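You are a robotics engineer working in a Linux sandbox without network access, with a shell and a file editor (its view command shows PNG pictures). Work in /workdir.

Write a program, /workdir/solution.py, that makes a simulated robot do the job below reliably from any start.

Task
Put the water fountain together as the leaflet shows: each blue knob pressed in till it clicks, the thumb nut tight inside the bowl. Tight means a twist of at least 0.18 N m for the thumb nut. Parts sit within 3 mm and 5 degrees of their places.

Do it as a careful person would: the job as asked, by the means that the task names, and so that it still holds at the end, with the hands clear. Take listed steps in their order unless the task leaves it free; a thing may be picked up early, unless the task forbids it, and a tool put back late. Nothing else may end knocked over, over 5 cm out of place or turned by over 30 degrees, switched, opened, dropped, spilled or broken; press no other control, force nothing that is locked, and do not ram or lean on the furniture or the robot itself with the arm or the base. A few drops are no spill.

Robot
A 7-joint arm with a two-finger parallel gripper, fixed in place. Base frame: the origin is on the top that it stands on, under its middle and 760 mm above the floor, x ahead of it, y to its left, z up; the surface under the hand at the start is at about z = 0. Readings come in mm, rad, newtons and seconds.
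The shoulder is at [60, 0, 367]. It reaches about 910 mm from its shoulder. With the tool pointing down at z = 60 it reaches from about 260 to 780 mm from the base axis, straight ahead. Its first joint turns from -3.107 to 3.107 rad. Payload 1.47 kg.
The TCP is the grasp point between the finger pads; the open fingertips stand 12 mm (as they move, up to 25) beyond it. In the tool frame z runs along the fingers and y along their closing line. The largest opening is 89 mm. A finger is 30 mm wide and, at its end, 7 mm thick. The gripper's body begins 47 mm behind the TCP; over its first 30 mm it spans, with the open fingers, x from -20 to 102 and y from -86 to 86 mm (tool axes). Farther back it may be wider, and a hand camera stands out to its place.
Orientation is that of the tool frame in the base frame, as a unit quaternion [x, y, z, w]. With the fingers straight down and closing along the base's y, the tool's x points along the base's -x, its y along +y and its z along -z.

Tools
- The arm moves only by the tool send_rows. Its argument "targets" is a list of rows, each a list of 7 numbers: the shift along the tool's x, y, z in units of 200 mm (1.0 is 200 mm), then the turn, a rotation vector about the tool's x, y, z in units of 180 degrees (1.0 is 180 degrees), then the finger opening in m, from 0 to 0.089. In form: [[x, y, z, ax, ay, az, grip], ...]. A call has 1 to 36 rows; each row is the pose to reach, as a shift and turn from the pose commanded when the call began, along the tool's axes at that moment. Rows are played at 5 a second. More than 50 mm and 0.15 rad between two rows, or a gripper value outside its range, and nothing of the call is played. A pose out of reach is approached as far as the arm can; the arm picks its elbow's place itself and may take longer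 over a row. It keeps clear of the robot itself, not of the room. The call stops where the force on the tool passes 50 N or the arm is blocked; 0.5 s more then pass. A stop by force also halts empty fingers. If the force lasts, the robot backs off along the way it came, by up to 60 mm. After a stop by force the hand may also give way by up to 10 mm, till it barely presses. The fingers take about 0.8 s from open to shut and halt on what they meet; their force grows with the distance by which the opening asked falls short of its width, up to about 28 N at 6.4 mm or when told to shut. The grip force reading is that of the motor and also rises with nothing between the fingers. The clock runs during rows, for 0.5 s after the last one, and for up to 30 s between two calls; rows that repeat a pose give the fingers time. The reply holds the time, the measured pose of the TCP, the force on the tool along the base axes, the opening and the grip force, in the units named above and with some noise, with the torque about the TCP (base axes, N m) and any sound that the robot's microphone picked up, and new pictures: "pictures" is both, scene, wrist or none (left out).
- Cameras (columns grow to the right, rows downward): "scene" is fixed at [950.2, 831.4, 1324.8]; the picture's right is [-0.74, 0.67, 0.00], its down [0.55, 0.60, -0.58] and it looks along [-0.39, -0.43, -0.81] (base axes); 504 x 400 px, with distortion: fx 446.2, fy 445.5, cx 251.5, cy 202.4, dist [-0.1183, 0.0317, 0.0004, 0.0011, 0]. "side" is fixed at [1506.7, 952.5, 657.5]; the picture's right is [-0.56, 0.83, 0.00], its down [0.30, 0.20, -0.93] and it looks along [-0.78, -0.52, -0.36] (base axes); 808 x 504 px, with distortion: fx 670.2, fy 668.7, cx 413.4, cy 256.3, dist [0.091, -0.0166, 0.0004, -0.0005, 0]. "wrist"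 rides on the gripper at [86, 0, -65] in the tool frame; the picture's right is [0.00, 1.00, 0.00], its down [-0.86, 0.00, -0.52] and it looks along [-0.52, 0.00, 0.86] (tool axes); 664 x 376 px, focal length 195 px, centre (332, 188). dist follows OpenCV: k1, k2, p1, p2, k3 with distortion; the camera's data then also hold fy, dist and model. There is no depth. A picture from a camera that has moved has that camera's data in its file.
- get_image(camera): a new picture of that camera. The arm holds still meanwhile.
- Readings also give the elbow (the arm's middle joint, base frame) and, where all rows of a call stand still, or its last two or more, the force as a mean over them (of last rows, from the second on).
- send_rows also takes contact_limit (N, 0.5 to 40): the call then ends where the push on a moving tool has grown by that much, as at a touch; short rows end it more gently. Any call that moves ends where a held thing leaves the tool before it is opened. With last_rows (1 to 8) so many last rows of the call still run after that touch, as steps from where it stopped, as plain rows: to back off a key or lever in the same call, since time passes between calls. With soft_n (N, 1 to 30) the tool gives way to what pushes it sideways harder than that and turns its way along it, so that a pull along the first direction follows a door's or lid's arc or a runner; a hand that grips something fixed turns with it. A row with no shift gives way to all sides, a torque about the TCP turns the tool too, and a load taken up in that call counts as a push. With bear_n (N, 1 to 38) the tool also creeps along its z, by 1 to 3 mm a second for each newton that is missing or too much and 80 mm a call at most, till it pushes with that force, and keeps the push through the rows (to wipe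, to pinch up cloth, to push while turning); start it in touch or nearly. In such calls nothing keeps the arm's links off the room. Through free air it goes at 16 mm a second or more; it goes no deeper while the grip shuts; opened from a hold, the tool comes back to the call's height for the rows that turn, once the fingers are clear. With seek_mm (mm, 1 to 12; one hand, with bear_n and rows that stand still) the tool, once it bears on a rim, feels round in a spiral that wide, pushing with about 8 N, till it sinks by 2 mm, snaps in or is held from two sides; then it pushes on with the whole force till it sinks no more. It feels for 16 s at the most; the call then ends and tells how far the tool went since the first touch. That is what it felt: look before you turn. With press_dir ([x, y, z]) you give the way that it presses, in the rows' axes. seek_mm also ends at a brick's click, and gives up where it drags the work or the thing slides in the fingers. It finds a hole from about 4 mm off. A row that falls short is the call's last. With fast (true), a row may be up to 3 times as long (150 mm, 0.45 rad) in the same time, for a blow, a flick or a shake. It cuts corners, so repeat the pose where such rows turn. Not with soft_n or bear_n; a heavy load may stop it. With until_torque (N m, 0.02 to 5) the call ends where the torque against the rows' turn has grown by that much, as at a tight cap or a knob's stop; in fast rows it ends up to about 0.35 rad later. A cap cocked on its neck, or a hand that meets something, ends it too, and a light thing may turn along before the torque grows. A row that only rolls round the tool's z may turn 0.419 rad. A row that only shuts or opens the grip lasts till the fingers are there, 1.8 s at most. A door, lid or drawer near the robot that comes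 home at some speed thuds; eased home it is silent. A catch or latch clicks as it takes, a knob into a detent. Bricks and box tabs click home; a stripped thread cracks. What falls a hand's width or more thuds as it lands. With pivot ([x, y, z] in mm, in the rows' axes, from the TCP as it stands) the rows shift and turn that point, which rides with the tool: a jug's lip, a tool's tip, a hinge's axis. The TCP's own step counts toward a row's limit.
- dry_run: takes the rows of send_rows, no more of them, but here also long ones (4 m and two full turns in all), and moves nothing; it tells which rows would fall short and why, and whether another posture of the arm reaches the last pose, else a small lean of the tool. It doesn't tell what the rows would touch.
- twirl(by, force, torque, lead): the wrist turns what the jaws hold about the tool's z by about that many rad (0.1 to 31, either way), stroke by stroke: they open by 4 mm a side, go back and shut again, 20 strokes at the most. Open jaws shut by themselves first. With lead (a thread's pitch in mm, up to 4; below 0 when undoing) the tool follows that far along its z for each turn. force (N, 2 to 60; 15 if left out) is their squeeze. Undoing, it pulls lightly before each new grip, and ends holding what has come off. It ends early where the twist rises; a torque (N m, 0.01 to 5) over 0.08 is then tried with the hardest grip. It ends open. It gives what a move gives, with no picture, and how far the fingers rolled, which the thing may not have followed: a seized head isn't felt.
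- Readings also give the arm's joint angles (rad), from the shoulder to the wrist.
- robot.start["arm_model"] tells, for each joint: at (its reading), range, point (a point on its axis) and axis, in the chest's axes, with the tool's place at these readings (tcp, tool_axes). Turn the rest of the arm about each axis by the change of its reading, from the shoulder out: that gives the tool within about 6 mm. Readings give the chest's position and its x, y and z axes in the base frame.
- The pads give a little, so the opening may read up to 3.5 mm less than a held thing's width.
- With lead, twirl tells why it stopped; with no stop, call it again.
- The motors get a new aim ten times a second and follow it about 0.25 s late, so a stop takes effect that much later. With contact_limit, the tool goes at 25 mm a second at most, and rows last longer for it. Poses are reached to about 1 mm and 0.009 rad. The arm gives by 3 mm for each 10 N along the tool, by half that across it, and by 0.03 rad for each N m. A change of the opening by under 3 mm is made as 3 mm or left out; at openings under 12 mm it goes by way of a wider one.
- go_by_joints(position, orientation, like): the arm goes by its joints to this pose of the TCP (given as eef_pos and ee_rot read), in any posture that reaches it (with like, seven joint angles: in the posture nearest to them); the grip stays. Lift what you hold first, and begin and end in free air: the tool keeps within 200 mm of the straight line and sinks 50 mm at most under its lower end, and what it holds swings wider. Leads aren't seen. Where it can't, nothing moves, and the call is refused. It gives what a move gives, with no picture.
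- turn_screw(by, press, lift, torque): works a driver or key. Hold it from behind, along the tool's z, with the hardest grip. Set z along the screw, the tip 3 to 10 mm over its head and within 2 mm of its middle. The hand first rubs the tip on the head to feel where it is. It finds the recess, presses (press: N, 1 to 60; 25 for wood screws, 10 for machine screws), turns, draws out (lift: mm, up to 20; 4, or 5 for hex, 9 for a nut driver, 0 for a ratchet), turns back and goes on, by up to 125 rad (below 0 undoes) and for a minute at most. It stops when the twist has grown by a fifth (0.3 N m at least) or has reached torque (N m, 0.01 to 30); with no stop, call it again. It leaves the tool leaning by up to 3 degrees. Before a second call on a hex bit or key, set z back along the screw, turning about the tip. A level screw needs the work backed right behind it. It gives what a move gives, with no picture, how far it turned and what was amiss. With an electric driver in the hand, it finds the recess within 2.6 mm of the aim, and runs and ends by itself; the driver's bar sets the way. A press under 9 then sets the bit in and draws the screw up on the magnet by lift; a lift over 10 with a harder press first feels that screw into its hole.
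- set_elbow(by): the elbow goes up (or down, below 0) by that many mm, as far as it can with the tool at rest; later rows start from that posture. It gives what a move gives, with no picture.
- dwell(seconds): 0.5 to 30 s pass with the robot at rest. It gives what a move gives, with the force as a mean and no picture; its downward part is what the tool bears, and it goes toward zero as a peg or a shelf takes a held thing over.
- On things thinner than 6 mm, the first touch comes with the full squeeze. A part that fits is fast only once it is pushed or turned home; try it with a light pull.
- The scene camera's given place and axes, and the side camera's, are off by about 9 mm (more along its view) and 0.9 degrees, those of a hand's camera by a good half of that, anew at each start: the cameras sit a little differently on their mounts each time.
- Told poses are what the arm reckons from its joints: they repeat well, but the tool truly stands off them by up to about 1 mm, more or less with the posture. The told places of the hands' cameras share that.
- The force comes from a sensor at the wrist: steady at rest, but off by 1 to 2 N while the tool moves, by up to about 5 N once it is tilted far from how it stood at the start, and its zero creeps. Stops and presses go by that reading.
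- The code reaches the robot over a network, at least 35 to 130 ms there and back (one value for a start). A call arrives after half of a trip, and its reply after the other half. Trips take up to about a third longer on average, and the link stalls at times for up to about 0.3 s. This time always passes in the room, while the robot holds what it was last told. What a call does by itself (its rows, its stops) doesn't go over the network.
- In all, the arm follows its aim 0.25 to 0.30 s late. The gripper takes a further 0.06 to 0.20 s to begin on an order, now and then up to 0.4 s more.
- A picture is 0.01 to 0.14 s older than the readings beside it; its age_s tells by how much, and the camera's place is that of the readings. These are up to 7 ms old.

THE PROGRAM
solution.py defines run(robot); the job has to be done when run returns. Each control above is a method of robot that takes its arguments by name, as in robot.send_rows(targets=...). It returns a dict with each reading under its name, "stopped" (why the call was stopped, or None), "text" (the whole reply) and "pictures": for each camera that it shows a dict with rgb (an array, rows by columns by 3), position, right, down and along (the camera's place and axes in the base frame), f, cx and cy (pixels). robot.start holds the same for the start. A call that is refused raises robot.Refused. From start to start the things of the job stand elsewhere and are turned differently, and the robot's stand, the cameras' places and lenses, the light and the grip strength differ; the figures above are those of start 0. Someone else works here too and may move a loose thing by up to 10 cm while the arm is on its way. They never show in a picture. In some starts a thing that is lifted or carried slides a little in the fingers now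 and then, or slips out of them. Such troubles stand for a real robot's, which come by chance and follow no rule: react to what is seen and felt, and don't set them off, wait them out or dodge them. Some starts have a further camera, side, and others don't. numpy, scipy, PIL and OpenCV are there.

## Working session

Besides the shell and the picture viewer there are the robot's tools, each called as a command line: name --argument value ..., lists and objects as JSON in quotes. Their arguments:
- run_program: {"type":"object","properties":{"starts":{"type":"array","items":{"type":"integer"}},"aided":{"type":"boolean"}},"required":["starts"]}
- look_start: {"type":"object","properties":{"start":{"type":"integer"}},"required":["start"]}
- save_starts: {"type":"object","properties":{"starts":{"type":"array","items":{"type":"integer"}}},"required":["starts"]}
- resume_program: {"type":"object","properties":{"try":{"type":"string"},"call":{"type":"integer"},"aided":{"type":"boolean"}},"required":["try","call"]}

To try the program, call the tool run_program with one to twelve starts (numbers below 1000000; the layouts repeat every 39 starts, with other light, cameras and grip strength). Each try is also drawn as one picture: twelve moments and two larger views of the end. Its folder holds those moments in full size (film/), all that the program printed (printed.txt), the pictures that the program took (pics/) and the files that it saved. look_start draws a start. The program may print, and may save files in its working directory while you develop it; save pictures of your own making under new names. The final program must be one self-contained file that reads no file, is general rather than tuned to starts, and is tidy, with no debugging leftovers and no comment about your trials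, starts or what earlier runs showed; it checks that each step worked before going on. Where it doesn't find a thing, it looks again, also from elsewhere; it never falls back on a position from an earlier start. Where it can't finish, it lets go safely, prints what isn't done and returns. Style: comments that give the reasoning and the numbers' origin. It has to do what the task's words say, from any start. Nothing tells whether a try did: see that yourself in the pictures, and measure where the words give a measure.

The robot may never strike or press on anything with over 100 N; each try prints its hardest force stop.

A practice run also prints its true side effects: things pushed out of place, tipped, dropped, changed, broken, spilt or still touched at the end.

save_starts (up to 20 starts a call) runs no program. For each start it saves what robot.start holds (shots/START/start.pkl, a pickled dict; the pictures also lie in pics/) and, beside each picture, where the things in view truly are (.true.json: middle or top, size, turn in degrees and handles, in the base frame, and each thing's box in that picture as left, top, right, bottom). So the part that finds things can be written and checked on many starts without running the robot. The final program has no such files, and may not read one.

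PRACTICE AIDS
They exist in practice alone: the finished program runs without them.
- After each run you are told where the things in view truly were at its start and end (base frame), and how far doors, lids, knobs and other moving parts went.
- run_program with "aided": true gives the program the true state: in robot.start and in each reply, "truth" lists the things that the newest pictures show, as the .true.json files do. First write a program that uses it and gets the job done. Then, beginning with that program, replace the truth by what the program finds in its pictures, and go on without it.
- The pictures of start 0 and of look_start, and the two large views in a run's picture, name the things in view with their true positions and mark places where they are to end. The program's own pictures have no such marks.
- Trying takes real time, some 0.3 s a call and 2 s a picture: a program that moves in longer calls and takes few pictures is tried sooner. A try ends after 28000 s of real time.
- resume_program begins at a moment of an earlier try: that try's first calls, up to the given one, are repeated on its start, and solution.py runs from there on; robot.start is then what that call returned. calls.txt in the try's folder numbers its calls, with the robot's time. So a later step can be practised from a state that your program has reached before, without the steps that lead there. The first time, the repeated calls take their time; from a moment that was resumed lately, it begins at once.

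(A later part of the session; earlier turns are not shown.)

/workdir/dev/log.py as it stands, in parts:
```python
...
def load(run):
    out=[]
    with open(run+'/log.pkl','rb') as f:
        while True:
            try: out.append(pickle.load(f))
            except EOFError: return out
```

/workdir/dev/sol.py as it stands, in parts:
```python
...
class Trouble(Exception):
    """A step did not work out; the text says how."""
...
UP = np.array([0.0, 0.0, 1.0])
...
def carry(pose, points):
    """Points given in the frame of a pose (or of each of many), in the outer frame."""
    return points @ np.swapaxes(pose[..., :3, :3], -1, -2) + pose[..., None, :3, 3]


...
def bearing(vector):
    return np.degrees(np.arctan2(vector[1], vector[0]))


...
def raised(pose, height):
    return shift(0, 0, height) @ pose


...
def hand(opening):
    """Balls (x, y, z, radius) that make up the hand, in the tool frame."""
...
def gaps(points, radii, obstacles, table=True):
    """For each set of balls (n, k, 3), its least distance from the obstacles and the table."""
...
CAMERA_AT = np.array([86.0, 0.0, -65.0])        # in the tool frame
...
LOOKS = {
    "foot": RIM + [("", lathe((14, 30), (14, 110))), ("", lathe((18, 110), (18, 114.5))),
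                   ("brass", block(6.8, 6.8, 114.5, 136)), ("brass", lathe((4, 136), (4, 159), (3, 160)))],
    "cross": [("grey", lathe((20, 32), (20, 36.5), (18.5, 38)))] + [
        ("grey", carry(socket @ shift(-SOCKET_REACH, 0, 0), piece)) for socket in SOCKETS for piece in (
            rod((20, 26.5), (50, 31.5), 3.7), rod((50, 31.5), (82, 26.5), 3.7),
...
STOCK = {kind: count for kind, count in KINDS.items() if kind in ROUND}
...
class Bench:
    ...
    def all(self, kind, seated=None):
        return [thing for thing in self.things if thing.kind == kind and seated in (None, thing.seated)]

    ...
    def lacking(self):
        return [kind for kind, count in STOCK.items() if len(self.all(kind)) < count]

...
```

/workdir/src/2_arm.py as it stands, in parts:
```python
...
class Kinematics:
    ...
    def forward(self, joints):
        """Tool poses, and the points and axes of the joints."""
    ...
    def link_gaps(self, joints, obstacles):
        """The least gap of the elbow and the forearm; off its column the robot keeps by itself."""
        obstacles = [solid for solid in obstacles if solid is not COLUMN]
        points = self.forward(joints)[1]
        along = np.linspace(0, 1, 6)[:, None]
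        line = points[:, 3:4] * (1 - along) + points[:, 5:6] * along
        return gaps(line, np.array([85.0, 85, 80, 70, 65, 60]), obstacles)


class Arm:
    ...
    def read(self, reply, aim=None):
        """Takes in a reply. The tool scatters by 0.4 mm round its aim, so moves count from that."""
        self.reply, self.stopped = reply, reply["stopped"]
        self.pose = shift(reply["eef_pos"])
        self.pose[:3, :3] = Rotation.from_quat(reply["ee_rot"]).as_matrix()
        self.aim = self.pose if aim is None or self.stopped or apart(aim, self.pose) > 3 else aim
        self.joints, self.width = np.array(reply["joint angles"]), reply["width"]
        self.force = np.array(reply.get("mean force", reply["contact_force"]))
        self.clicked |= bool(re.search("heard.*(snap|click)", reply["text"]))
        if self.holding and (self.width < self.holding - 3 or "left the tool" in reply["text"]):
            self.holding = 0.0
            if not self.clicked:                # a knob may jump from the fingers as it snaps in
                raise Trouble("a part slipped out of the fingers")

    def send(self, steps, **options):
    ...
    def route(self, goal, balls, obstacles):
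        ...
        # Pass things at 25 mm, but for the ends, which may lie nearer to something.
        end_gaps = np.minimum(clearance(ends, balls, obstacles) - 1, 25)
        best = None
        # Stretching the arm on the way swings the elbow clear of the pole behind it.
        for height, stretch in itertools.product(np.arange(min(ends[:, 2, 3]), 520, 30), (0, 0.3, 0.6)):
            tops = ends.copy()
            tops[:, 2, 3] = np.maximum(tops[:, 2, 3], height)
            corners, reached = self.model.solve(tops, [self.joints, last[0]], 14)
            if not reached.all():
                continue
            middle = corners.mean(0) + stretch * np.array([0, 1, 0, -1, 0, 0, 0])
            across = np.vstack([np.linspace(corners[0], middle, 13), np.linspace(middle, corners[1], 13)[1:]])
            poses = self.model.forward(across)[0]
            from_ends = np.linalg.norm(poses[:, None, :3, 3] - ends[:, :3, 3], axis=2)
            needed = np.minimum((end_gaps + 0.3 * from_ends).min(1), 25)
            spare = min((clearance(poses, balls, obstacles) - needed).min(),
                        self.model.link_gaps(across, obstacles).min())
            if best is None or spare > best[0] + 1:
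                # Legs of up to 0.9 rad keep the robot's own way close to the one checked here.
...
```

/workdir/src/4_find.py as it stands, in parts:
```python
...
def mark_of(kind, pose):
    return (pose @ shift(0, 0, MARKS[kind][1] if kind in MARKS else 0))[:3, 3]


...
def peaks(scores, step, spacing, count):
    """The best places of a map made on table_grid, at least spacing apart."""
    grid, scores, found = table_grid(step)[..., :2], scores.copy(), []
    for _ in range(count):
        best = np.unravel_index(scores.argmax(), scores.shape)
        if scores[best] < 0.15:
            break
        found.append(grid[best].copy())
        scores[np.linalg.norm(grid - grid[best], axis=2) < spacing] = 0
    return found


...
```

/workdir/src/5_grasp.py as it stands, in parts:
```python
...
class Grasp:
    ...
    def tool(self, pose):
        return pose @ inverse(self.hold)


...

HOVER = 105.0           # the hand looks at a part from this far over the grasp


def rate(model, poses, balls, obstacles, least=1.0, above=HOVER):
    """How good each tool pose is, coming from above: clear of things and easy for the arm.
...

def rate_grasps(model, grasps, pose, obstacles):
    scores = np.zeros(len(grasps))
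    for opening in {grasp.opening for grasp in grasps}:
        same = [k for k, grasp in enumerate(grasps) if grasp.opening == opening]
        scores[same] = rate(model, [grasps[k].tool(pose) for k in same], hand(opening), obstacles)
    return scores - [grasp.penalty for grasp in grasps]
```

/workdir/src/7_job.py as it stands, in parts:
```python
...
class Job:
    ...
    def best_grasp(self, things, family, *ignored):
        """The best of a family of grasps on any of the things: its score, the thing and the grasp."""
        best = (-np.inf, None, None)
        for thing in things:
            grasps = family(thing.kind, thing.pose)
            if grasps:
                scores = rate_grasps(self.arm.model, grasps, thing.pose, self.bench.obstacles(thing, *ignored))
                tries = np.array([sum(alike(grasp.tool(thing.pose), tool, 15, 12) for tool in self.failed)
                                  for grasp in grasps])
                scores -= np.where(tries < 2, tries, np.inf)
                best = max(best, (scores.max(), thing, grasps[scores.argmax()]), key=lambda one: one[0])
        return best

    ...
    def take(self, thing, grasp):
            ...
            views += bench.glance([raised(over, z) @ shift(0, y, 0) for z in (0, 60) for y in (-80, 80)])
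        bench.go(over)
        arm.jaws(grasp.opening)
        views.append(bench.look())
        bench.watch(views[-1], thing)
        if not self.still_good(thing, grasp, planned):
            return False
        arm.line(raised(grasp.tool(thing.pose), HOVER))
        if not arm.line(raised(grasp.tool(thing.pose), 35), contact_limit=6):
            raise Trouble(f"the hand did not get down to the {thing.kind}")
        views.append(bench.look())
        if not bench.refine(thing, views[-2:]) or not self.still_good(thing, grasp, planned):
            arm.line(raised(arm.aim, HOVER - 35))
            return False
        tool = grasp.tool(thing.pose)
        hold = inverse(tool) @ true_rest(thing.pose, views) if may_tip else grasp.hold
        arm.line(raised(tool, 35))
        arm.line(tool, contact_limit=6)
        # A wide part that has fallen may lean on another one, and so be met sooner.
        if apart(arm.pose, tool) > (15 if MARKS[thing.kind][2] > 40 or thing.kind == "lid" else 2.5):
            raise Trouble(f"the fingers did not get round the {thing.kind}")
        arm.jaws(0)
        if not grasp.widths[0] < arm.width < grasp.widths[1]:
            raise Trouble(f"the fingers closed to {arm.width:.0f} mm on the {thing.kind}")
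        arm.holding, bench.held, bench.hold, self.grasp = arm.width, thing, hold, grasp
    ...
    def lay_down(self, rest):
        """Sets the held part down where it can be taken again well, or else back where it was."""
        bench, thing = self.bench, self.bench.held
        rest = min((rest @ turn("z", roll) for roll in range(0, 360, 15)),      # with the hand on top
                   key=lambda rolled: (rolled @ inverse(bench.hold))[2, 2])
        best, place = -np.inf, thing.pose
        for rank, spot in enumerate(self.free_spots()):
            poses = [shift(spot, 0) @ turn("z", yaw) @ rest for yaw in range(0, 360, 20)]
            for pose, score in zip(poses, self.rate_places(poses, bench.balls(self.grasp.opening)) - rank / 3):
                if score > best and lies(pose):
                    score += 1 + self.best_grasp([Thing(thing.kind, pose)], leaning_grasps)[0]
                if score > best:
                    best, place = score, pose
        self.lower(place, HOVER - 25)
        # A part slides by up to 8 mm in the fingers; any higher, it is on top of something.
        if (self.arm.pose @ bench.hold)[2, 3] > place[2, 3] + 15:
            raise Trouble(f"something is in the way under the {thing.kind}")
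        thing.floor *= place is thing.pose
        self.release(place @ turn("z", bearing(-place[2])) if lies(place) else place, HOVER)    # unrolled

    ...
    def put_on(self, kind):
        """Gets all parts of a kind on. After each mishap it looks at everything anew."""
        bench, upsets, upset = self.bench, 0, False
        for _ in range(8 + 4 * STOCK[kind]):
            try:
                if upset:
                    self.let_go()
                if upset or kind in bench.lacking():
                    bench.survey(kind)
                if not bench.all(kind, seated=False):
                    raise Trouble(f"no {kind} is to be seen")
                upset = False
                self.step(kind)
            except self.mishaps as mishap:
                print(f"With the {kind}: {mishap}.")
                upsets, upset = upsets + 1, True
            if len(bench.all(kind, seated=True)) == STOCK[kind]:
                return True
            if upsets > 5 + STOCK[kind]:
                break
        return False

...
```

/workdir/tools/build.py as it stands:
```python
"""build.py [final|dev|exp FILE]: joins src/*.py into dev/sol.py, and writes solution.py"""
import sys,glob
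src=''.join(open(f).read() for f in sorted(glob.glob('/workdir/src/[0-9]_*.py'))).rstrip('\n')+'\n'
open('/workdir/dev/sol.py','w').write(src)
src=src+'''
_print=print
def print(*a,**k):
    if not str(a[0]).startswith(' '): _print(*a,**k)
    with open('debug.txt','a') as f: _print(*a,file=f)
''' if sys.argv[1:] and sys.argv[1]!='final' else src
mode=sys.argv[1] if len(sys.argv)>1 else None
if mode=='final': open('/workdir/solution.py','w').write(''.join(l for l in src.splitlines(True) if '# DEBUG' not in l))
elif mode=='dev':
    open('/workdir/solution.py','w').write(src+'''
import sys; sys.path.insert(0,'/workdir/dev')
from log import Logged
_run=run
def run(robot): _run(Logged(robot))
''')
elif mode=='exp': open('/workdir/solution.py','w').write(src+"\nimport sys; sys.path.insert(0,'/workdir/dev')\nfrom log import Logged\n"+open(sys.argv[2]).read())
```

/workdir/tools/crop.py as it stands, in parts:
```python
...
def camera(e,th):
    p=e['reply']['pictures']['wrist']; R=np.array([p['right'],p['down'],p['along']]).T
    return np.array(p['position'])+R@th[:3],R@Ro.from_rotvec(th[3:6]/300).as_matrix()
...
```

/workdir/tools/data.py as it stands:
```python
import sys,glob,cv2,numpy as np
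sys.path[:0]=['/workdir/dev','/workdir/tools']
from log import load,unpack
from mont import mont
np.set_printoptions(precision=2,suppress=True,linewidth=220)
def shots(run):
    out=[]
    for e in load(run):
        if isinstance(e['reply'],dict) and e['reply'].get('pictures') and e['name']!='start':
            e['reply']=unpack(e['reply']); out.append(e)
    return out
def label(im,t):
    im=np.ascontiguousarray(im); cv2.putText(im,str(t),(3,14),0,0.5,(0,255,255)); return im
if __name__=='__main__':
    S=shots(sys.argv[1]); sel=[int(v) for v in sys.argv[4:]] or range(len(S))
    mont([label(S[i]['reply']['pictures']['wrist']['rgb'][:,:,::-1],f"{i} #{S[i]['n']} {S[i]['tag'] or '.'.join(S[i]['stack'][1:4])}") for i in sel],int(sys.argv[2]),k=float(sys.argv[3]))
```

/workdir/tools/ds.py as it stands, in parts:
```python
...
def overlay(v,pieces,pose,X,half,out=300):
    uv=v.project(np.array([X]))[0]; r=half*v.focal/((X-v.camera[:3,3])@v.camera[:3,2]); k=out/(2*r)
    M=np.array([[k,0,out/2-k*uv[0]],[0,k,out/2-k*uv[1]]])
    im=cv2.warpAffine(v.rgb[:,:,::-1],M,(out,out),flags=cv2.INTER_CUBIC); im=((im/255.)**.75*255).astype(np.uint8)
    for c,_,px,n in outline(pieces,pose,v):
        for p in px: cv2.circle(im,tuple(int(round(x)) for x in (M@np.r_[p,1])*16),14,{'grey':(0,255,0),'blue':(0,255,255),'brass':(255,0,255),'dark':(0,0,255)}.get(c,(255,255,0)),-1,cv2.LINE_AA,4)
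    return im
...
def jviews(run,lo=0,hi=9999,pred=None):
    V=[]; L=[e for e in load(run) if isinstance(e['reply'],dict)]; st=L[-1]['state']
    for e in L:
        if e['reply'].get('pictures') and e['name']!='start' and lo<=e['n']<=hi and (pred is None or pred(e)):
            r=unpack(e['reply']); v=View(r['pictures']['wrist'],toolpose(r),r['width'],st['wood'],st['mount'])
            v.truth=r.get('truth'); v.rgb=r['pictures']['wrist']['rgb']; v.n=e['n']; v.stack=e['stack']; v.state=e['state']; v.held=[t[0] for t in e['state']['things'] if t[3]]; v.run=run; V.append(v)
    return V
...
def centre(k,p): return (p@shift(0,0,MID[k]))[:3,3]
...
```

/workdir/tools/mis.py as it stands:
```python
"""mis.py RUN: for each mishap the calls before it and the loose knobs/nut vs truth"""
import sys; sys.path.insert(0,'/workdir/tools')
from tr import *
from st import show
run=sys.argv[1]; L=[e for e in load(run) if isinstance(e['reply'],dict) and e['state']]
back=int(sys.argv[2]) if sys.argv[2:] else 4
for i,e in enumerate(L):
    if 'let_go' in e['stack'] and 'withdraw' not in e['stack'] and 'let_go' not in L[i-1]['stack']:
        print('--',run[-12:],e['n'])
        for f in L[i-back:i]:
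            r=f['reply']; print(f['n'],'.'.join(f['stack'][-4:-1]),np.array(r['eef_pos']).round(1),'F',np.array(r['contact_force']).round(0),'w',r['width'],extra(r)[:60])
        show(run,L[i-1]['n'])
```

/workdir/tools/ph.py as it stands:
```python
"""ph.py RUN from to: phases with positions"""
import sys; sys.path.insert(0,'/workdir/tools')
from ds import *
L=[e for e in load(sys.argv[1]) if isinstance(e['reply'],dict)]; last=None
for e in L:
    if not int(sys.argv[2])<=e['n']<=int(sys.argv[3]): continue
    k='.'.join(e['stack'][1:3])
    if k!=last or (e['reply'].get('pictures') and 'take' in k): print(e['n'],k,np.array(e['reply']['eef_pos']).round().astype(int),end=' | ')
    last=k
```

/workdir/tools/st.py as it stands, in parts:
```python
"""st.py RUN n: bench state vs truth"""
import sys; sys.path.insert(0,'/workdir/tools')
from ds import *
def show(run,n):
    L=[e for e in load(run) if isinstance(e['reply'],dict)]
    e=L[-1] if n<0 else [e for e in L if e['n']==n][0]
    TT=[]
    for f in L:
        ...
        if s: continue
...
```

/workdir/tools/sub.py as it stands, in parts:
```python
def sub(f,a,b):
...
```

```bash
cd /workdir; python tools/ph.py runs/027_start267 420 700; echo; sed -n 1,200p runs/027_start267/debug.txt | tail -50 | cut -c1-100 | tr '\n' ';'
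```

```text
420 survey.tour [547 140 205] | 421 step.find_sockets [472  38 218] | 424 step.take [337 -96 223] | 426 step.take [336 -96 133] | 429 step.take [ 259 -114  133] | 430 survey.tour [ 258 -114  163] | 486 step.find_sockets [472  39 218] | 489 step.take [284  10 203] | 491 step.take [216 -40 196] | 494 step.take [273 -96 136] | 495 survey.tour [273 -95 196] | 549 step.find_sockets [472  38 218] | 552 step.take [336 -69 222] | 554 step.take [335 -69 193] | 557 step.take [262 -99 132] | 558 survey.tour [261 -99 162] | 614 step.find_sockets [472  38 218] | 617 step.take [283  15 203] | 619 step.take [213 -34 196] | 622 step.take [267 -92 137] | 623 survey.tour [268 -92 196] | 677 step.find_sockets [471  38 218] | 680 step.take [430 -50 208] | 687 step.take [ 337 -133  135] | 690 step.take [ 264 -100  134] | 691 survey.tour [264 -99 194] | 
 foot [ 0.4 -2.1] 0.45; sockets 0.29 [ 0.4 -0.5]; near knob [0.17 0.03]; replan knob; foot [ 0.7 -1.9] 0.45; foot [ 0.3 -2.2] 0.44; foot [ 0.4 -2. ] 0.45; sockets 0.29 [ 0.2 -0.4]; replan knob; foot [ 1.2 -1.6] 0.44; foot [ 0.5 -2.3] 0.44; foot [ 0.5 -2.2] 0.45; sockets 0.3 [ 0.2 -0.5]; replan knob; foot [ 0.8 -1.4] 0.45; foot [ 0.4 -2.3] 0.44; foot [ 0.5 -2.2] 0.45; sockets 0.3 [ 0.4 -0.5]; near knob [0.5 0. ]; replan knob; foot [ 1.1 -1.7] 0.45; foot [ 0.3 -2.3] 0.45; foot [ 0.5 -2. ] 0.45; sockets 0.29 [ 0.6 -0.5];With the knob: the arm did not get through (the arm was blocked (forearm on the robot's body); the c; foot [ 0.7 -2. ] 0.45; foot [ 0.2 -2.2] 0.45; foot [ 0.4 -2. ] 0.45; sockets 0.29 [ 0.3 -0.5]; replan knob; foot [ 0.7 -1.3] 0.44; foot [ 0.3 -2.2] 0.44; foot [ 0.3 -2. ] 0.45;With the knob: no knob is to be seen.; foot [ 0.4 -1.6] 0.45; foot [ 0.3 -2.3] 0.44; foot [ 0.4 -2. ] 0.45; sockets 0.29 [ 0.5 -0.5]; replan knob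; foot [ 0.9 -1.4] 0.44; foot [ 0.5 -2.2] 0.44; foot [ 0.6 -2.1] 0.45; sockets 0.29 [ 0.4 -0.6]; replan knob; foot [ 1.1 -1.6] 0.44; foot [ 0.4 -2.1] 0.44; foot [ 0.5 -2. ] 0.45; sockets 0.3 [ 0.2 -0.5]; replan knob;Not done: the knob, washer, bowl, nut, sieve, lid still to go on.;
```

```bash
cd /workdir; cat > /tmp/a.py <<'E'
import sys; sys.path.insert(0,'/workdir/tools')
from ds import *
run='runs/027_start267'
V=jviews(run,400,760,lambda e:'take' in e['stack'])
ims=[]
for v in V[:12]:
    k=[t for t in v.state['things'] if t[0]=='knob' and not t[2]]
    tr=[t for t in v.truth if t['name']=='tap knob' and t['centre'][2]<50 and t['centre'][1]<0]
    print(v.n,v.camera[:3,3].round(),[(centre('knob',t[1]).round(),round(bearing(-t[1][:3,2])), round(t[1][2,2],1)) for t in k],[(t['centre'],t['yaw'],t['tilt']) for t in tr])
    ims.append(overlay(v,LOOKS['knob'],k[0][1],np.array([256,-113,10.]),90))
while len(ims)<12: ims.append(ims[0]*0)
cv2.imwrite('/tmp/o.png',np.vstack([np.hstack(ims[i:i+4]) for i in (0,4,8)]))
E
python /tmp/a.py
```

```text
426 [318. -15. 206.] [(array([ 256., -101.,   11.]), 103, np.float64(-0.0))] [([256.0, -113.0, 12.0], -57.0, 90)]
429 [240. -33. 206.] [(array([ 256., -101.,   11.]), 103, np.float64(-0.0))] [([256.0, -113.0, 12.0], -57.0, 90)]
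491 [292.  37. 220.] [(array([ 269., -100.,   11.]), 46, np.float64(-0.0))] [([256.0, -113.0, 12.0], -57.0, 90)]
494 [349. -19. 160.] [(array([ 269., -100.,   11.]), 46, np.float64(-0.0))] [([256.0, -113.0, 12.0], -57.0, 90)]
554 [304.  13. 260.] [(array([260., -99.,  11.]), 127, np.float64(-0.0))] [([256.0, -113.0, 12.0], -57.0, 90)]
557 [230. -17. 200.] [(array([260., -99.,  11.]), 127, np.float64(-0.0))] [([256.0, -113.0, 12.0], -57.0, 90)]
619 [293.  39. 220.] [(array([260., -99.,  11.]), 133, np.float64(-0.0))] [([256.0, -113.0, 12.0], -57.0, 90)]
622 [348. -18. 160.] [(array([260., -99.,  11.]), 133, np.float64(-0.0))] [([256.0, -113.0, 12.0], -57.0, 90)]
687 [ 307. -199.  218.] [(array([ 257., -115.,   11.]), -115, np.float64(-0.0))] [([256.0, -113.0, 12.0], -57.0, 90)]
690 [ 235. -165.  218.] [(array([ 257., -115.,   11.]), -115, np.float64(-0.0))] [([256.0, -113.0, 12.0], -57.0, 90)]
```

View /tmp/o.png

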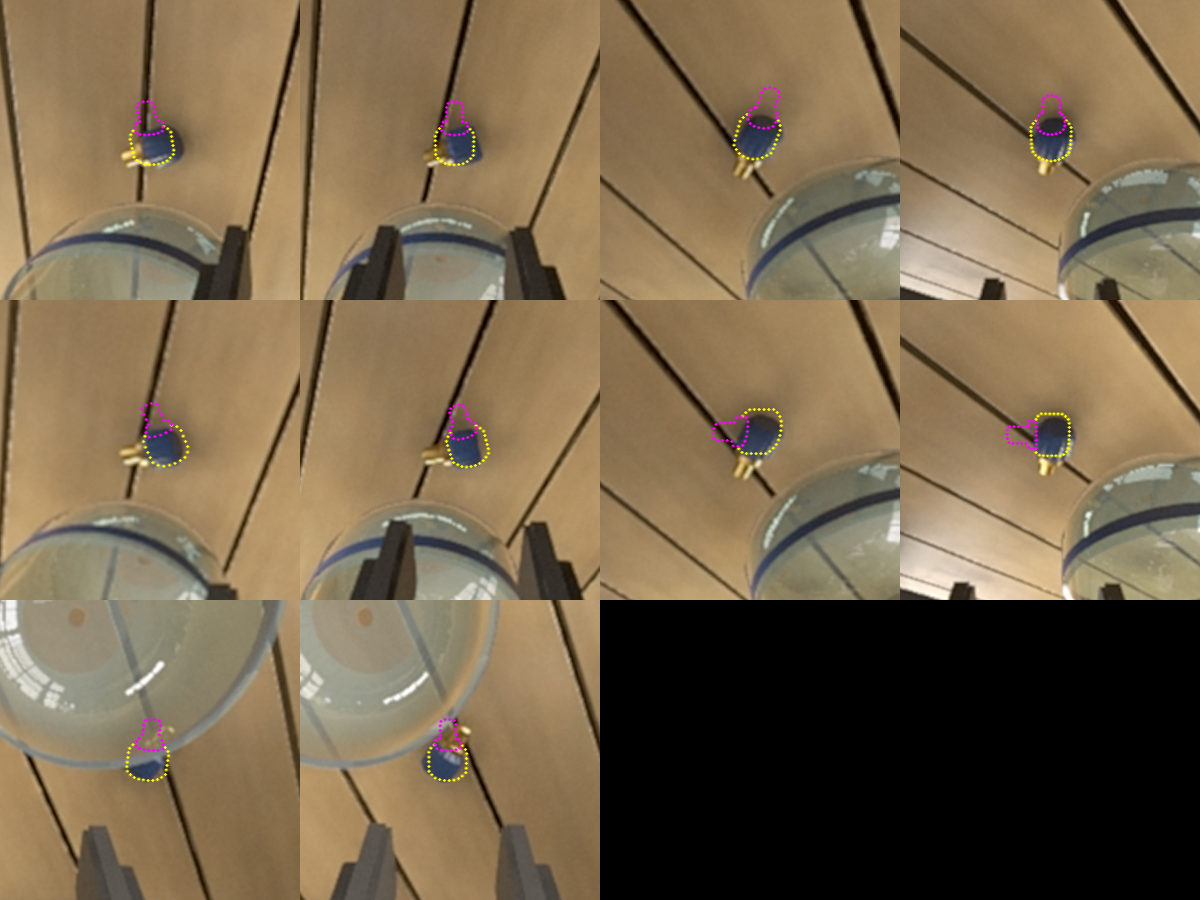

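```bash
cd /workdir; cat > /tmp/e.py <<'E'
import sys; sys.path.insert(0,'tools')
from sub import *
sub('src/4_find.py',"        if scores[best] < 0.15:\n","        if scores[best] < 0.04:         # a knob on its head, the faintest thing, gives 0.07\n")
sub('src/2_arm.py','''        points = self.forward(joints)[1]
        along = np.linspace(0, 1, 6)[:, None]
        line = points[:, 3:4] * (1 - along) + points[:, 5:6] * along
        return gaps(line, np.array([85.0, 85, 80, 70, 65, 60]), obstacles)
''','''        _, points, axes = self.forward(joints)
        along = np.linspace(0, 1, 6)[:, None]
        line = points[:, 3:4] * (1 - along) + points[:, 5:6] * along
        motor = points[:, 3:4] - 80 * axes[:, 3:4]      # it stands out to one side of the elbow
        return gaps(np.hstack([motor, line]), np.array([80.0, 85, 85, 80, 70, 65, 60]), obstacles)
''')
sub('src/2_arm.py','''        if self.holding and (self.width < self.holding - 3 or "left the tool" in reply["text"]):
            self.holding = 0.0
            if not self.clicked:                # a knob may jump from the fingers as it snaps in
                raise Trouble("a part slipped out of the fingers")
''','''        gone = self.width < 1 or "left the tool" in reply["text"]
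        if self.holding and (gone or self.width < self.holding - 3):
            self.holding = 0.0 if gone else self.width
            if not self.clicked:                # a knob may jump from the fingers as it snaps in
                raise Trouble(f"a part slipped {'out of' if gone else 'in'} the fingers")
''')
sub('src/2_arm.py','''            if not reached.all():
                continue
''','''            if not reached[1] or (not reached[0] and height > ends[0, 2, 3]):
                continue
''')
sub('src/5_grasp.py','''HOVER = 105.0           # the hand looks at a part from this far over the grasp
''','''HOVER, CLOSE = 105.0, 35.0      # the hand looks at a part from these heights over the grasp
''')
sub('src/5_grasp.py','''def rate_grasps(model, grasps, pose, obstacles):
    scores = np.zeros(len(grasps))
    for opening in {grasp.opening for grasp in grasps}:
        same = [k for k, grasp in enumerate(grasps) if grasp.opening == opening]
        scores[same] = rate(model, [grasps[k].tool(pose) for k in same], hand(opening), obstacles)
    return scores - [grasp.penalty for grasp in grasps]
''','''def rate_grasps(model, grasps, thing, obstacles):
    """Rates grasps of a thing; on the hand's way down, nothing may hide it from the camera."""
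    tools, mark = np.array([grasp.tool(thing.pose) for grasp in grasps]), mark_of(thing.kind, thing.pose)
    eyes, along = carry(tools, CAMERA_AT[None]), np.linspace(0, 0.8, 12)[:, None]
    sight = np.hstack([(eyes + height * UP) * (1 - along) + mark * along for height in (HOVER, CLOSE)])
    plain, scores = gaps(sight, np.array([5.0]), obstacles) > 0, np.full(len(grasps), -np.inf)
    openings = np.array([grasp.opening for grasp in grasps])
    for opening in set(openings[plain]):
        same = plain & (openings == opening)
        scores[same] = rate(model, tools[same], hand(opening), obstacles)
    return scores - [grasp.penalty for grasp in grasps]
''')
sub('src/7_job.py',"rate_grasps(self.arm.model, grasps, thing.pose, self","rate_grasps(self.arm.model, grasps, thing, self")
sub('src/7_job.py',"raised(grasp.tool(thing.pose), 35), contact","raised(grasp.tool(thing.pose), CLOSE), contact")
sub('src/7_job.py',"HOVER - 35","HOVER - CLOSE")
sub('src/7_job.py',"raised(tool, 35)","raised(tool, CLOSE)")
sub('src/7_job.py','''        # A part slides by up to 8 mm in the fingers; any higher, it is on top of something.
        if (self.arm.pose @ bench.hold)[2, 3] > place[2, 3] + 15:''','''        # A knob that has swung round in the fingers hangs 23 mm lower; any higher, it is on something.
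        if (self.arm.pose @ bench.hold)[2, 3] > place[2, 3] + 25:''')
sub('src/7_job.py',"range(8 + 4 * STOCK[kind])","range(12 + 6 * STOCK[kind])")
sub('src/7_job.py',"upsets > 5 + STOCK[kind]","upsets > 5 + 2 * STOCK[kind]")
sub('src/7_job.py',"if upset or kind in bench.lacking():","if upset or not bench.all(kind, seated=False):")
E
python /tmp/e.py; cat /tmp/t2.py; python tools/build.py dev
```

```text
import sys; sys.path.insert(0,'/workdir/tools')
from ds import *
W=pickle.load(open('/workdir/dev/worlds.pkl','rb'))
for s in range(39):
    M=Kinematics(pickle.load(open(f'/workdir/shots/{s}/start.pkl','rb')))
    w=[list(x) for x in W[s]]; foot=[p for k,p in w if k=='foot'][0]; out=[]
    def best(i,fam,skip=()):
        k,p=w[i]; G=fam(k,p)
        if not G: return -np.inf
        obs=STAND+[o for j,(kk,pp) in enumerate(w) if j!=i and j not in skip and pp is not None for o in solids(kk,pp)]
        return rate_grasps(M,G,p,obs).max()
    t=time.time()
    for kind,z in (('cross',99),('knob',125),('washer',137),('bowl',145),('nut',149),('sieve',204),('lid',216)):
        todo=[i for i,(k,p) in enumerate(w) if k==kind]; n=0
        while todo:
            for name,fam in (('T',top_grasps),('L',leaning_grasps),('F',freeing_grasps)):
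                sc=[best(i,fam) for i in todo]
                if np.isfinite(max(sc)): break
            i=todo.pop(int(np.argmax(sc)))
            if not np.isfinite(max(sc)):
                why=[w[j][0] for j in range(len(w)) if j!=i and max(best(i,f,(j,)) for f in (top_grasps,freeing_grasps))>-np.inf]
                out.append(f'{kind}:NONE{w[i][1][:2,3].round()}{why}')
            elif name=='F' or max(sc)<-1.8: out.append(f'{kind}:{name}{max(sc):.1f}')
            w[i][1]=foot@(SOCKETS[n] if kind=='knob' else np.eye(4))@shift(0,0,z); n+=1
    out and print(s,round(time.time()-t),*out,flush=True)
```

```bash
cd /workdir; sed -i 's/rate_grasps(M,G,p,obs)/rate_grasps(M,G,Thing(k,p),obs)/' /tmp/t2.py; time python /tmp/t2.py; python tools/build.py dev
```

```text
0 10 knob:F-1.4 knob:F-2.0 nut:F-0.9
1 3 knob:L-3.3 knob:F-3.2
3 1 bowl:T-2.6 nut:L-2.4
4 2 knob:F-3.0 nut:L-3.8
5 2 knob:F-1.8 nut:L-2.3
6 1 knob:L-1.9 knob:L-2.9 nut:L-2.7
7 3 knob:L-2.3 knob:L-2.5 knob:F-3.4
8 4 knob:F-1.4
9 1 knob:L-2.3 knob:L-2.5
10 4 knob:L-2.7 knob:L-3.5 knob:F-3.0
11 3 knob:F-1.4 nut:L-3.2
14 7 knob:F-0.3 knob:F-2.1 nut:F-0.4
15 1 knob:L-2.1 knob:L-2.2 knob:L-2.7 nut:L-2.3
16 4 knob:L-4.4 knob:F-1.1 nut:L-3.0
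17 23 knob:F-1.0 knob:F-1.1 knob:F-1.8 knob:F-2.9 nut:F-0.3
18 6 knob:L-1.9 knob:F-0.3 knob:F-2.0 nut:L-3.1
19 3 knob:L-2.1 knob:F-0.3 nut:L-3.4
20 1 knob:L-2.8
21 1 knob:L-1.8 knob:L-3.0 knob:L-3.4 knob:L-2.8
22 1 knob:L-2.0
23 1 knob:L-1.8 knob:L-2.1 nut:L-1.9
24 21 knob:F-0.8 knob:F-0.3 knob:F-1.5 knob:F-2.5
25 4 knob:F-3.1
26 3 knob:L-2.5 knob:F-0.7 nut:L-2.1
27 3 knob:F-2.2 nut:L-2.7
28 11 knob:F-0.9 knob:F-1.7 nut:F-0.2
29 3 nut:F-0.5
30 9 knob:L-3.5 knob:F-1.3 knob:F-2.3 nut:F-0.7
31 4 knob:L-2.8 knob:F-1.6
32 3 knob:L-4.0 knob:F-1.5
33 1 knob:L-2.2 nut:L-1.8
34 3 knob:L-3.2 knob:L-3.8 knob:F-0.3 nut:L-4.2
35 1 knob:L-1.9 nut:L-2.6
36 7 knob:L-2.2 knob:F-1.6 knob:F-2.5
37 1 knob:L-1.8 knob:L-2.3
38 3 nut:F-0.7
real	2m44.077s
user	2m40.252s
sys	0m3.984s
```

run_program --starts '[267,269,270,271,272,266]' --aided true

```text
start 267: the program ran to its end; ended at 764 s after 373 calls; force stops 0; side effects: none; picture: runs/028_start267/film.png
truly, at the start (base frame, mm): fountain foot middle [400.0, 40.0, 80.0], turned 90.0 degrees; tap cross middle [515.0, -165.0, 19.0], turned 147.0 degrees; cork washer middle [333.0, -379.0, 4.0], turned 8.0 degrees; glass bowl middle [269.0, -199.0, 38.0], turned 74.0 degrees; ice sieve middle [385.0, 375.0, 16.0], turned 90.0 degrees; domed lid middle [430.0, 212.0, 33.0], turned 90.0 degrees; tap knob middle [374.0, 473.0, 12.0], turned 88.0 degrees; tap knob middle [314.0, 278.0, 12.0], turned -1.0 degrees; tap knob middle [334.0, 211.0, 12.0], turned 87.0 degrees; tap knob middle [253.0, 563.0, 12.0], turned -135.0 degrees; thumb nut middle [273.0, -380.0, 16.0], turned -6.0 degrees; knob holder middle [260.0, 390.0, 10.0], turned 180.0 degrees
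truly, at the end (base frame, mm): fountain foot middle [400.0, 40.0, 80.0], turned 90.0 degrees; tap cross middle [400.0, 40.0, 118.0], turned 180.0 degrees; cork washer middle [401.0, 39.0, 141.0], turned 68.0 degrees; glass bowl middle [401.0, 40.0, 182.0], turned 179.0 degrees; ice sieve middle [402.0, 39.0, 220.0], turned 45.0 degrees; domed lid middle [401.0, 39.0, 248.0], turned 59.0 degrees; tap knob middle [400.0, -52.0, 142.0], turned -60.0 degrees; tap knob middle [308.0, 40.0, 142.0], turned 88.0 degrees; tap knob middle [492.0, 39.0, 142.0], turned -40.0 degrees; tap knob middle [400.0, 132.0, 142.0], turned -15.0 degrees; thumb nut middle [400.0, 40.0, 174.0], turned -60.0 degrees
The fountain is put together.

start 269: the program ran to its end; ended at 1017 s after 507 calls; force stops 1, the hardest at 50 N; side effects: none; picture: runs/028_start269/film.png
truly, at the start (base frame, mm): fountain foot middle [398.0, 98.0, 80.0], turned 90.0 degrees; tap cross middle [415.0, -100.0, 19.0], turned 135.0 degrees; cork washer middle [396.0, -284.0, 4.0], turned 81.0 degrees; glass bowl middle [264.0, -188.0, 38.0], turned 115.0 degrees; ice sieve middle [380.0, 431.0, 16.0], turned 91.0 degrees; domed lid middle [423.0, 260.0, 33.0], turned 84.0 degrees; tap knob middle [261.0, 294.0, 12.0], turned -167.0 degrees; tap knob middle [299.0, 557.0, 12.0], turned -25.0 degrees; tap knob middle [348.0, 540.0, 12.0], turned 30.0 degrees; tap knob middle [296.0, 247.0, 12.0], turned 43.0 degrees; thumb nut middle [376.0, -363.0, 16.0], turned -98.0 degrees
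truly, at the end (base frame, mm): fountain foot middle [399.0, 99.0, 80.0], turned 91.0 degrees; tap cross middle [399.0, 98.0, 118.0], turned -180.0 degrees; cork washer middle [399.0, 97.0, 141.0], turned 169.0 degrees; glass bowl middle [399.0, 98.0, 182.0], turned -111.0 degrees; ice sieve middle [399.0, 99.0, 220.0], turned 42.0 degrees; domed lid middle [399.0, 100.0, 248.0], turned 82.0 degrees; tap knob middle [491.0, 99.0, 142.0], turned -15.0 degrees; tap knob middle [400.0, 6.0, 142.0], turned 3.0 degrees; tap knob middle [399.0, 190.0, 142.0], turned 60.0 degrees; tap knob middle [307.0, 98.0, 142.0], turned 78.0 degrees; thumb nut middle [399.0, 99.0, 174.0], turned -29.0 degrees
With the knob: the fingers did not get round the knob.
With the nut: a part slipped out of the fingers.
The fountain is put together.

start 270: the program ran to its end; ended at 987 s after 483 calls; force stops 0; side effects: none; picture: runs/028_start270/film.png
truly, at the start (base frame, mm): fountain foot middle [392.0, 98.0, 80.0], turned 84.0 degrees; tap cross middle [441.0, -114.0, 19.0], turned 146.0 degrees; cork washer middle [358.0, -276.0, 4.0], turned 101.0 degrees; glass bowl middle [245.0, -230.0, 38.0], turned 90.0 degrees; ice sieve middle [385.0, 425.0, 16.0], turned 90.0 degrees; domed lid middle [430.0, 262.0, 33.0], turned 90.0 degrees; tap knob middle [271.0, 143.0, 12.0], turned 178.0 degrees; tap knob middle [297.0, 422.0, 12.0], turned 106.0 degrees; tap knob middle [313.0, 572.0, 12.0], turned -131.0 degrees; tap knob middle [257.0, 579.0, 12.0], turned 1.0 degrees; thumb nut middle [285.0, -396.0, 16.0], turned -59.0 degrees; knob holder middle [260.0, 440.0, 10.0], turned 180.0 degrees
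truly, at the end (base frame, mm): fountain foot middle [392.0, 98.0, 80.0], turned 84.0 degrees; tap cross middle [392.0, 97.0, 118.0], turned 174.0 degrees; cork washer middle [392.0, 97.0, 141.0], turned -161.0 degrees; glass bowl middle [391.0, 98.0, 182.0], turned -142.0 degrees; ice sieve middle [392.0, 97.0, 220.0], turned 39.0 degrees; domed lid middle [391.0, 97.0, 248.0], turned 84.0 degrees; tap knob middle [484.0, 88.0, 142.0], turned 55.0 degrees; tap knob middle [401.0, 189.0, 142.0], turned 8.0 degrees; tap knob middle [301.0, 107.0, 142.0], turned 69.0 degrees; tap knob middle [383.0, 6.0, 142.0], turned -36.0 degrees; thumb nut middle [392.0, 98.0, 174.0], turned -22.0 degrees
The fountain is put together.

start 271: the program ran to its end; ended at 850 s after 402 calls; force stops 0; side effects: none; picture: runs/028_start271/film.png
truly, at the start (base frame, mm): fountain foot middle [350.0, 90.0, 80.0], turned 90.0 degrees; tap cross middle [475.0, -115.0, 19.0], turned 152.0 degrees; cork washer middle [205.0, -360.0, 4.0], turned 44.0 degrees; glass bowl middle [234.0, -170.0, 38.0], turned 100.0 degrees; ice sieve middle [326.0, 446.0, 16.0], turned 93.0 degrees; domed lid middle [347.0, 268.0, 33.0], turned 97.0 degrees; tap knob middle [216.0, 213.0, 12.0], turned 128.0 degrees; tap knob middle [199.0, 418.0, 25.0], turned 92.0 degrees; tap knob middle [236.0, 290.0, 12.0], turned -106.0 degrees; tap knob middle [263.0, 562.0, 12.0], turned 64.0 degrees; thumb nut middle [397.0, -431.0, 16.0], turned 112.0 degrees
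truly, at the end (base frame, mm): fountain foot middle [350.0, 90.0, 80.0], turned 90.0 degrees; tap cross middle [350.0, 90.0, 118.0], turned 179.0 degrees; cork washer middle [351.0, 89.0, 141.0], turned 162.0 degrees; glass bowl middle [350.0, 91.0, 182.0], turned -127.0 degrees; ice sieve middle [350.0, 90.0, 220.0], turned 48.0 degrees; domed lid middle [349.0, 90.0, 248.0], turned 67.0 degrees; tap knob middle [258.0, 91.0, 142.0], turned 74.0 degrees; tap knob middle [442.0, 89.0, 142.0], turned 31.0 degrees; tap knob middle [349.0, -2.0, 142.0], turned -61.0 degrees; tap knob middle [351.0, 182.0, 142.0], turned 60.0 degrees; thumb nut middle [350.0, 90.0, 174.0], turned -29.0 degrees
The fountain is put together.

start 272: the program ran to its end; ended at 869 s after 431 calls; force stops 0; side effects: none; picture: runs/028_start272/film.png
truly, at the start (base frame, mm): fountain foot middle [400.0, 140.0, 80.0], turned 90.0 degrees; tap cross middle [417.0, -50.0, 19.0], turned 138.0 degrees; cork washer middle [386.0, -236.0, 4.0], turned -73.0 degrees; glass bowl middle [245.0, -180.0, 38.0], turned 90.0 degrees; ice sieve middle [378.0, 482.0, 16.0], turned 92.0 degrees; domed lid middle [421.0, 306.0, 33.0], turned 86.0 degrees; tap knob middle [325.0, 607.0, 12.0], turned -21.0 degrees; tap knob middle [295.0, 292.0, 12.0], turned -20.0 degrees; tap knob middle [263.0, 480.0, 25.0], turned 89.0 degrees; tap knob middle [274.0, 667.0, 12.0], turned 152.0 degrees; thumb nut middle [290.0, -348.0, 16.0], turned -138.0 degrees
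truly, at the end (base frame, mm): fountain foot middle [400.0, 140.0, 80.0], turned 90.0 degrees; tap cross middle [400.0, 140.0, 118.0], turned 180.0 degrees; cork washer middle [401.0, 140.0, 141.0], turned 16.0 degrees; glass bowl middle [399.0, 140.0, 182.0], turned -121.0 degrees; ice sieve middle [400.0, 140.0, 220.0], turned 47.0 degrees; domed lid middle [400.0, 140.0, 248.0], turned 70.0 degrees; tap knob middle [401.0, 232.0, 142.0], turned 43.0 degrees; tap knob middle [308.0, 140.0, 142.0], turned 75.0 degrees; tap knob middle [492.0, 140.0, 142.0], turned 29.0 degrees; tap knob middle [400.0, 48.0, 142.0], turned -26.0 degrees; thumb nut middle [400.0, 140.0, 174.0], turned -30.0 degrees
The fountain is put together.

start 266: the program ran to its end; ended at 1118 s after 665 calls; force stops 0; side effects: none; picture: runs/028_start266/film.png
truly, at the start (base frame, mm): fountain foot middle [350.0, 140.0, 80.0], turned 90.0 degrees; tap cross middle [365.0, -57.0, 19.0], turned 136.0 degrees; cork washer middle [301.0, -363.0, 4.0], turned 0.0 degrees; glass bowl middle [218.0, -158.0, 38.0], turned 100.0 degrees; ice sieve middle [335.0, 475.0, 16.0], turned 90.0 degrees; domed lid middle [380.0, 312.0, 33.0], turned 90.0 degrees; tap knob middle [208.0, 301.0, 12.0], turned -21.0 degrees; tap knob middle [283.0, 327.0, 12.0], turned 36.0 degrees; tap knob middle [321.0, 606.0, 12.0], turned -105.0 degrees; tap knob middle [242.0, 435.0, 12.0], turned -104.0 degrees; thumb nut middle [302.0, -290.0, 16.0], turned -46.0 degrees
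truly, at the end (base frame, mm): fountain foot middle [350.0, 140.0, 80.0], turned 90.0 degrees; tap cross middle [350.0, 140.0, 118.0], turned 180.0 degrees; cork washer middle [301.0, -363.0, 4.0], turned 0.0 degrees; glass bowl middle [218.0, -158.0, 38.0], turned 100.0 degrees; ice sieve middle [335.0, 475.0, 16.0], turned 90.0 degrees; domed lid middle [380.0, 312.0, 33.0], turned 90.0 degrees; tap knob middle [191.0, 305.0, 17.0], turned -160.0 degrees; tap knob middle [350.0, 48.0, 142.0], turned -60.0 degrees; tap knob middle [442.0, 140.0, 142.0], turned -17.0 degrees; tap knob middle [242.0, 435.0, 12.0], turned -104.0 degrees; thumb nut middle [302.0, -290.0, 16.0], turned -46.0 degrees; knob holder middle [209.0, 467.0, 10.0], turned 180.0 degrees; leaflet middle [20.0, 586.0, 133.0], turned 75.0 degrees
With the knob: a part slipped out of the fingers.
Not done: the knob, washer, bowl, nut, sieve, lid still to go on.
```

```bash
cd /workdir; tail -c 1500 runs/028_start266/debug.txt | tr '\n' ';'; echo; python tools/ph.py runs/028_start266 140 330; echo; python tools/st.py runs/028_start266 300
```

```text
]; pitch -2 [-0.   0.1 -0.7]; over knob -4.2 17.8 0.02; snap 10; sockets 0.31 [-1.9 -0.2]; replan knob; sockets 0.31 [-1.7 -0.1]; replan knob; sockets 0.31 [-1.7 -0.2]; replan knob; sockets 0.31 [-1.8 -0.2]; near knob [0.34 0.3 ]; sockets 0.31 [-1.9 -0.2]; replan knob; sockets 0.31 [-1.9 -0. ]; near knob [0.43 0.47]; sockets 0.31 [-1.8 -0.2]; replan knob; sockets 0.31 [-1.6 -0.2]; replan knob; sockets 0.31 [-2.   0.1]; replan knob; sockets 0.31 [-1.9 -0.2]; near knob [0.39 0.48]; sockets 0.31 [-1.8 -0.3]; replan knob; sockets 0.31 [-1.8 -0.4]; near knob [0.38 0.3 ]; sockets 0.3 [-1.7 -0.1]; replan knob; sockets 0.31 [-1.8 -0.1]; near knob [0.43 0.46];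 sockets 0.31 [-1.8 -0.1]; replan knob; sockets 0.31 [-1.6 -0.2]; near knob [0.4  0.38]; sockets 0.31 [-1.7 -0.1]; replan knob; sockets 0.31 [-1.7 -0.4]; near knob [0.39 0.31]; sockets 0.31 [-1.9 -0.1]; replan knob; sockets 0.31 [-1.7 -0.3]; replan knob; sockets 0.31 [-1.6 -0.2]; replan knob; sockets 0.3 [-1.7 -0.3]; replan knob; sockets 0.31 [-2.2 -0.2]; replan knob; sockets 0.31 [0.5 0. ]; near knob [0.36 0.27]; sockets 0.31 [0.6 0. ]; replan knob; sockets 0.3 [0.7 0. ]; replan knob; sockets 0.3 [ 0.7 -0.2]; replan knob; sockets 0.3 [ 0.5 -0. ]; near knob [0.33 0.25]; sockets 0.31 [ 0.5 -0.1]; replan knob; sockets 0.3 [ 0.4 -0.2]; replan knob; sockets 0.3 [0.5 0.1]; replan knob; sockets 0.31 [ 0.4 -0.1]; near knob [0.39 0.32]; sockets 0.31 [0.6 0. ]; replan knob;Not done: the knob, washer, bowl, nut, sieve, lid still to go on.;
140 step.fasten [359  35 191] | 141 step.find_sockets [359  35 252] | 148 step.take [428 153 242] | 154 step.take [402 606 134] | 157 step.take [324 621 133] | 160 step.take [324 620  63] | 164 step.line [324 619 133] | 165 step.bring [324 620 222] | 172 step.fasten [457 132 151] | 178 step.find_sockets [457 132 227] | 185 step.take [340 162 219] | 191 step.take [196 311 137] | 192 step.find_sockets [196 312 197] | 198 step.take [406 323 135] | 202 step.take [183 315 137] | 203 step.find_sockets [183 315 197] | 207 step.take [400 323 137] | 211 step.take [179 314 137] | 212 step.find_sockets [179 313 197] | 216 step.take [341 161 220] | 222 step.take [198 310 137] | 225 step.take [197 312  66] | 229 step.line [197 312 136] | 230 step.lay_down [197 312 136] | 235 step.find_sockets [197 312 196] | 241 step.take [342 160 219] | 247 step.take [199 310 136] | 248 step.find_sockets [199 309 197] | 254 step.take [397 320 140] | 258 step.take [179 311 137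] | 261 step.take [175 308  66] | 265 step.line [176 308 137] | 266 step.lay_down [175 308 137] | 271 step.find_sockets [175 307 226] | 275 step.take [340 155 219] | 281 step.take [198 297 137] | 282 step.find_sockets [198 297 196] | 288 step.take [416 275 161] | 290 step.take [241 365 135] | 293 step.take [206 293 136] | 294 step.find_sockets [207 292 196] | 297 step.take [338 164 219] | 303 step.take [194 314 137] | 304 step.find_sockets [193 314 196] | 310 step.take [398 320 140] | 314 step.take [178 312 137] | 317 step.take [176 308  67] | 321 step.line [175 308 136] | 322 step.lay_down [175 308 136] | 327 step.find_sockets [175 306 227] | 
  leaflet [108. 560.   0.] up 75 ([20.0, 586.0, 133.0], 75.0, 0)
  lid [380. 313.  33.] up 0 ([380.0, 312.0, 33.0], 90.0, 0)
  bowl [ 218. -158.   38.] up 0 ([218.0, -158.0, 38.0], 100.0, 0)
  sieve [335. 477.  16.] up 0 ([335.0, 475.0, 16.0], 90.0, 0)
  nut [ 302. -290.   16.] ly 42 ([302.0, -290.0, 16.0], -46.0, 93)
  holder [209. 468.  10.] up 90 ([209.0, 467.0, 10.0], 180.0, 0)
  washer [ 302. -363.    4.] up 0 ([301.0, -363.0, 4.0], 0.0, 0)
  knob [242. 436.  11.] ly -104 ([242.0, 435.0, 12.0], -104.0, 90)
  knob [188. 303.  17.] ly 114 ([187.0, 303.0, 17.0], -160.0, 180)
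```

```bash
cd /workdir; python tools/mis.py runs/028_start269 5 | cut -c1-200; grep -n "50 N\|passed" runs/028_start269/calls.txt | head; python - <<'E'
import sys; sys.path.insert(0,'/workdir/tools')
from tr import *
L=[e for e in load('runs/028_start269') if isinstance(e['reply'],dict)]
for e in L:
    if 'stops so far: 1' in e['reply']['text']: print(e['n'],e['stack'],e['reply']['text'][-400:]); break
E
```

```text
-- 028_start269 168
163 step.take.line [278.3 297.1 134.5] F [-1. -0.  0.] w 28.8 
164 step.take.line [278.4 297.2  64.7] F [-1.  0.  0.] w 28.4 
165 step.take.look [278.3 296.9  64.7] F [-1. -0.  1.] w 28.4 
166 step.take.line [278.3 296.9  64.6] F [-1. -0.  0.] w 28.4 
167 step.take.line [277.3 297.4  36.8] F [-1. -0.  0.] w 28.4 stops so far: 1, the hardest at 50 N | stopped in row 2: the
  leaflet [163. 521.  -0.] up 74 ([69.0, 550.0, 133.0], 74.0, 0)
  lid [422. 258.  33.] up 0 ([423.0, 260.0, 33.0], 84.0, 0)
  bowl [ 262. -189.   38.] up 0 ([264.0, -188.0, 38.0], 115.0, 0)
  sieve [380. 430.  16.] up 0 ([380.0, 431.0, 16.0], 91.0, 0)
  nut [ 376. -364.   16.] ly -7 ([376.0, -363.0, 16.0], -98.0, 93)
  holder [260. 431.  10.] up 90 ([259.0, 431.0, 10.0], 180.0, 0)
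  washer [ 394. -285.    4.] up 0 ([396.0, -284.0, 4.0], 81.0, 0)
  knob [262. 294.  11.] ly -170 ([261.0, 294.0, 12.0], -167.0, 90)
  knob [313. 300.  11.] ly 61 ([312.0, 300.0, 12.0], -33.0, 90)
-- 028_start269 319
314 step.take.look [ 348.6 -358.3   65.1] F [-1. -0.  1.] w 40.8 stops so far: 1, the hardest at 50 N
315 step.take.line [ 348.6 -358.4   65.2] F [-1. -0.  1.] w 40.8 stops so far: 1, the hardest at 50 N
316 step.take.line [ 348.7 -358.1   30.7] F [-2. -0.  1.] w 40.8 stops so far: 1, the hardest at 50 N
317 step.take.jaws [ 348.6 -358.1   30.7] F [-2. -0.  1.] w 30.0 stops so far: 1, the hardest at 50 N
318 put_on.step.line [ 348.3 -358.7  115. ] F [-2. -0.  1.] w 0.0 stops so far: 1, the hardest at 50 N | stopped in row 6: the
  leaflet [163. 521.  -0.] up 74 ([69.0, 550.0, 133.0], 74.0, 0)
  lid [424. 259.  33.] up 0 ([423.0, 260.0, 33.0], 84.0, 0)
  sieve [380. 431.  16.] up 0 ([380.0, 431.0, 16.0], 91.0, 0)
  nut* [ 375. -362.   16.] ly -8 ([359.0, -359.0, 16.0], -98.0, 93)
  holder [259. 431.  10.] up 90 ([259.0, 431.0, 10.0], 180.0, 0)
167 ['put_on', 'step', 'take', 'line', 'send']  2.442, 0.202, 0.408, -2.628]
elbow: [183.1, 128.0, 605.9]
joints allow a turn about the tool's z of: [6.283, -1.396]
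chest position: [0.1, 0.0, 367.0]
chest axes: [[1.0, 0.0, 0.0], [0.0, 1.0, 0.0], [0.0, 0.0, 1.0]]
stops so far: 1, the hardest at 50 N
stopped in row 2: the force on the tool passed its limit at 50 N (the readings are from after the stop); the commanded pose is now the measured one
```

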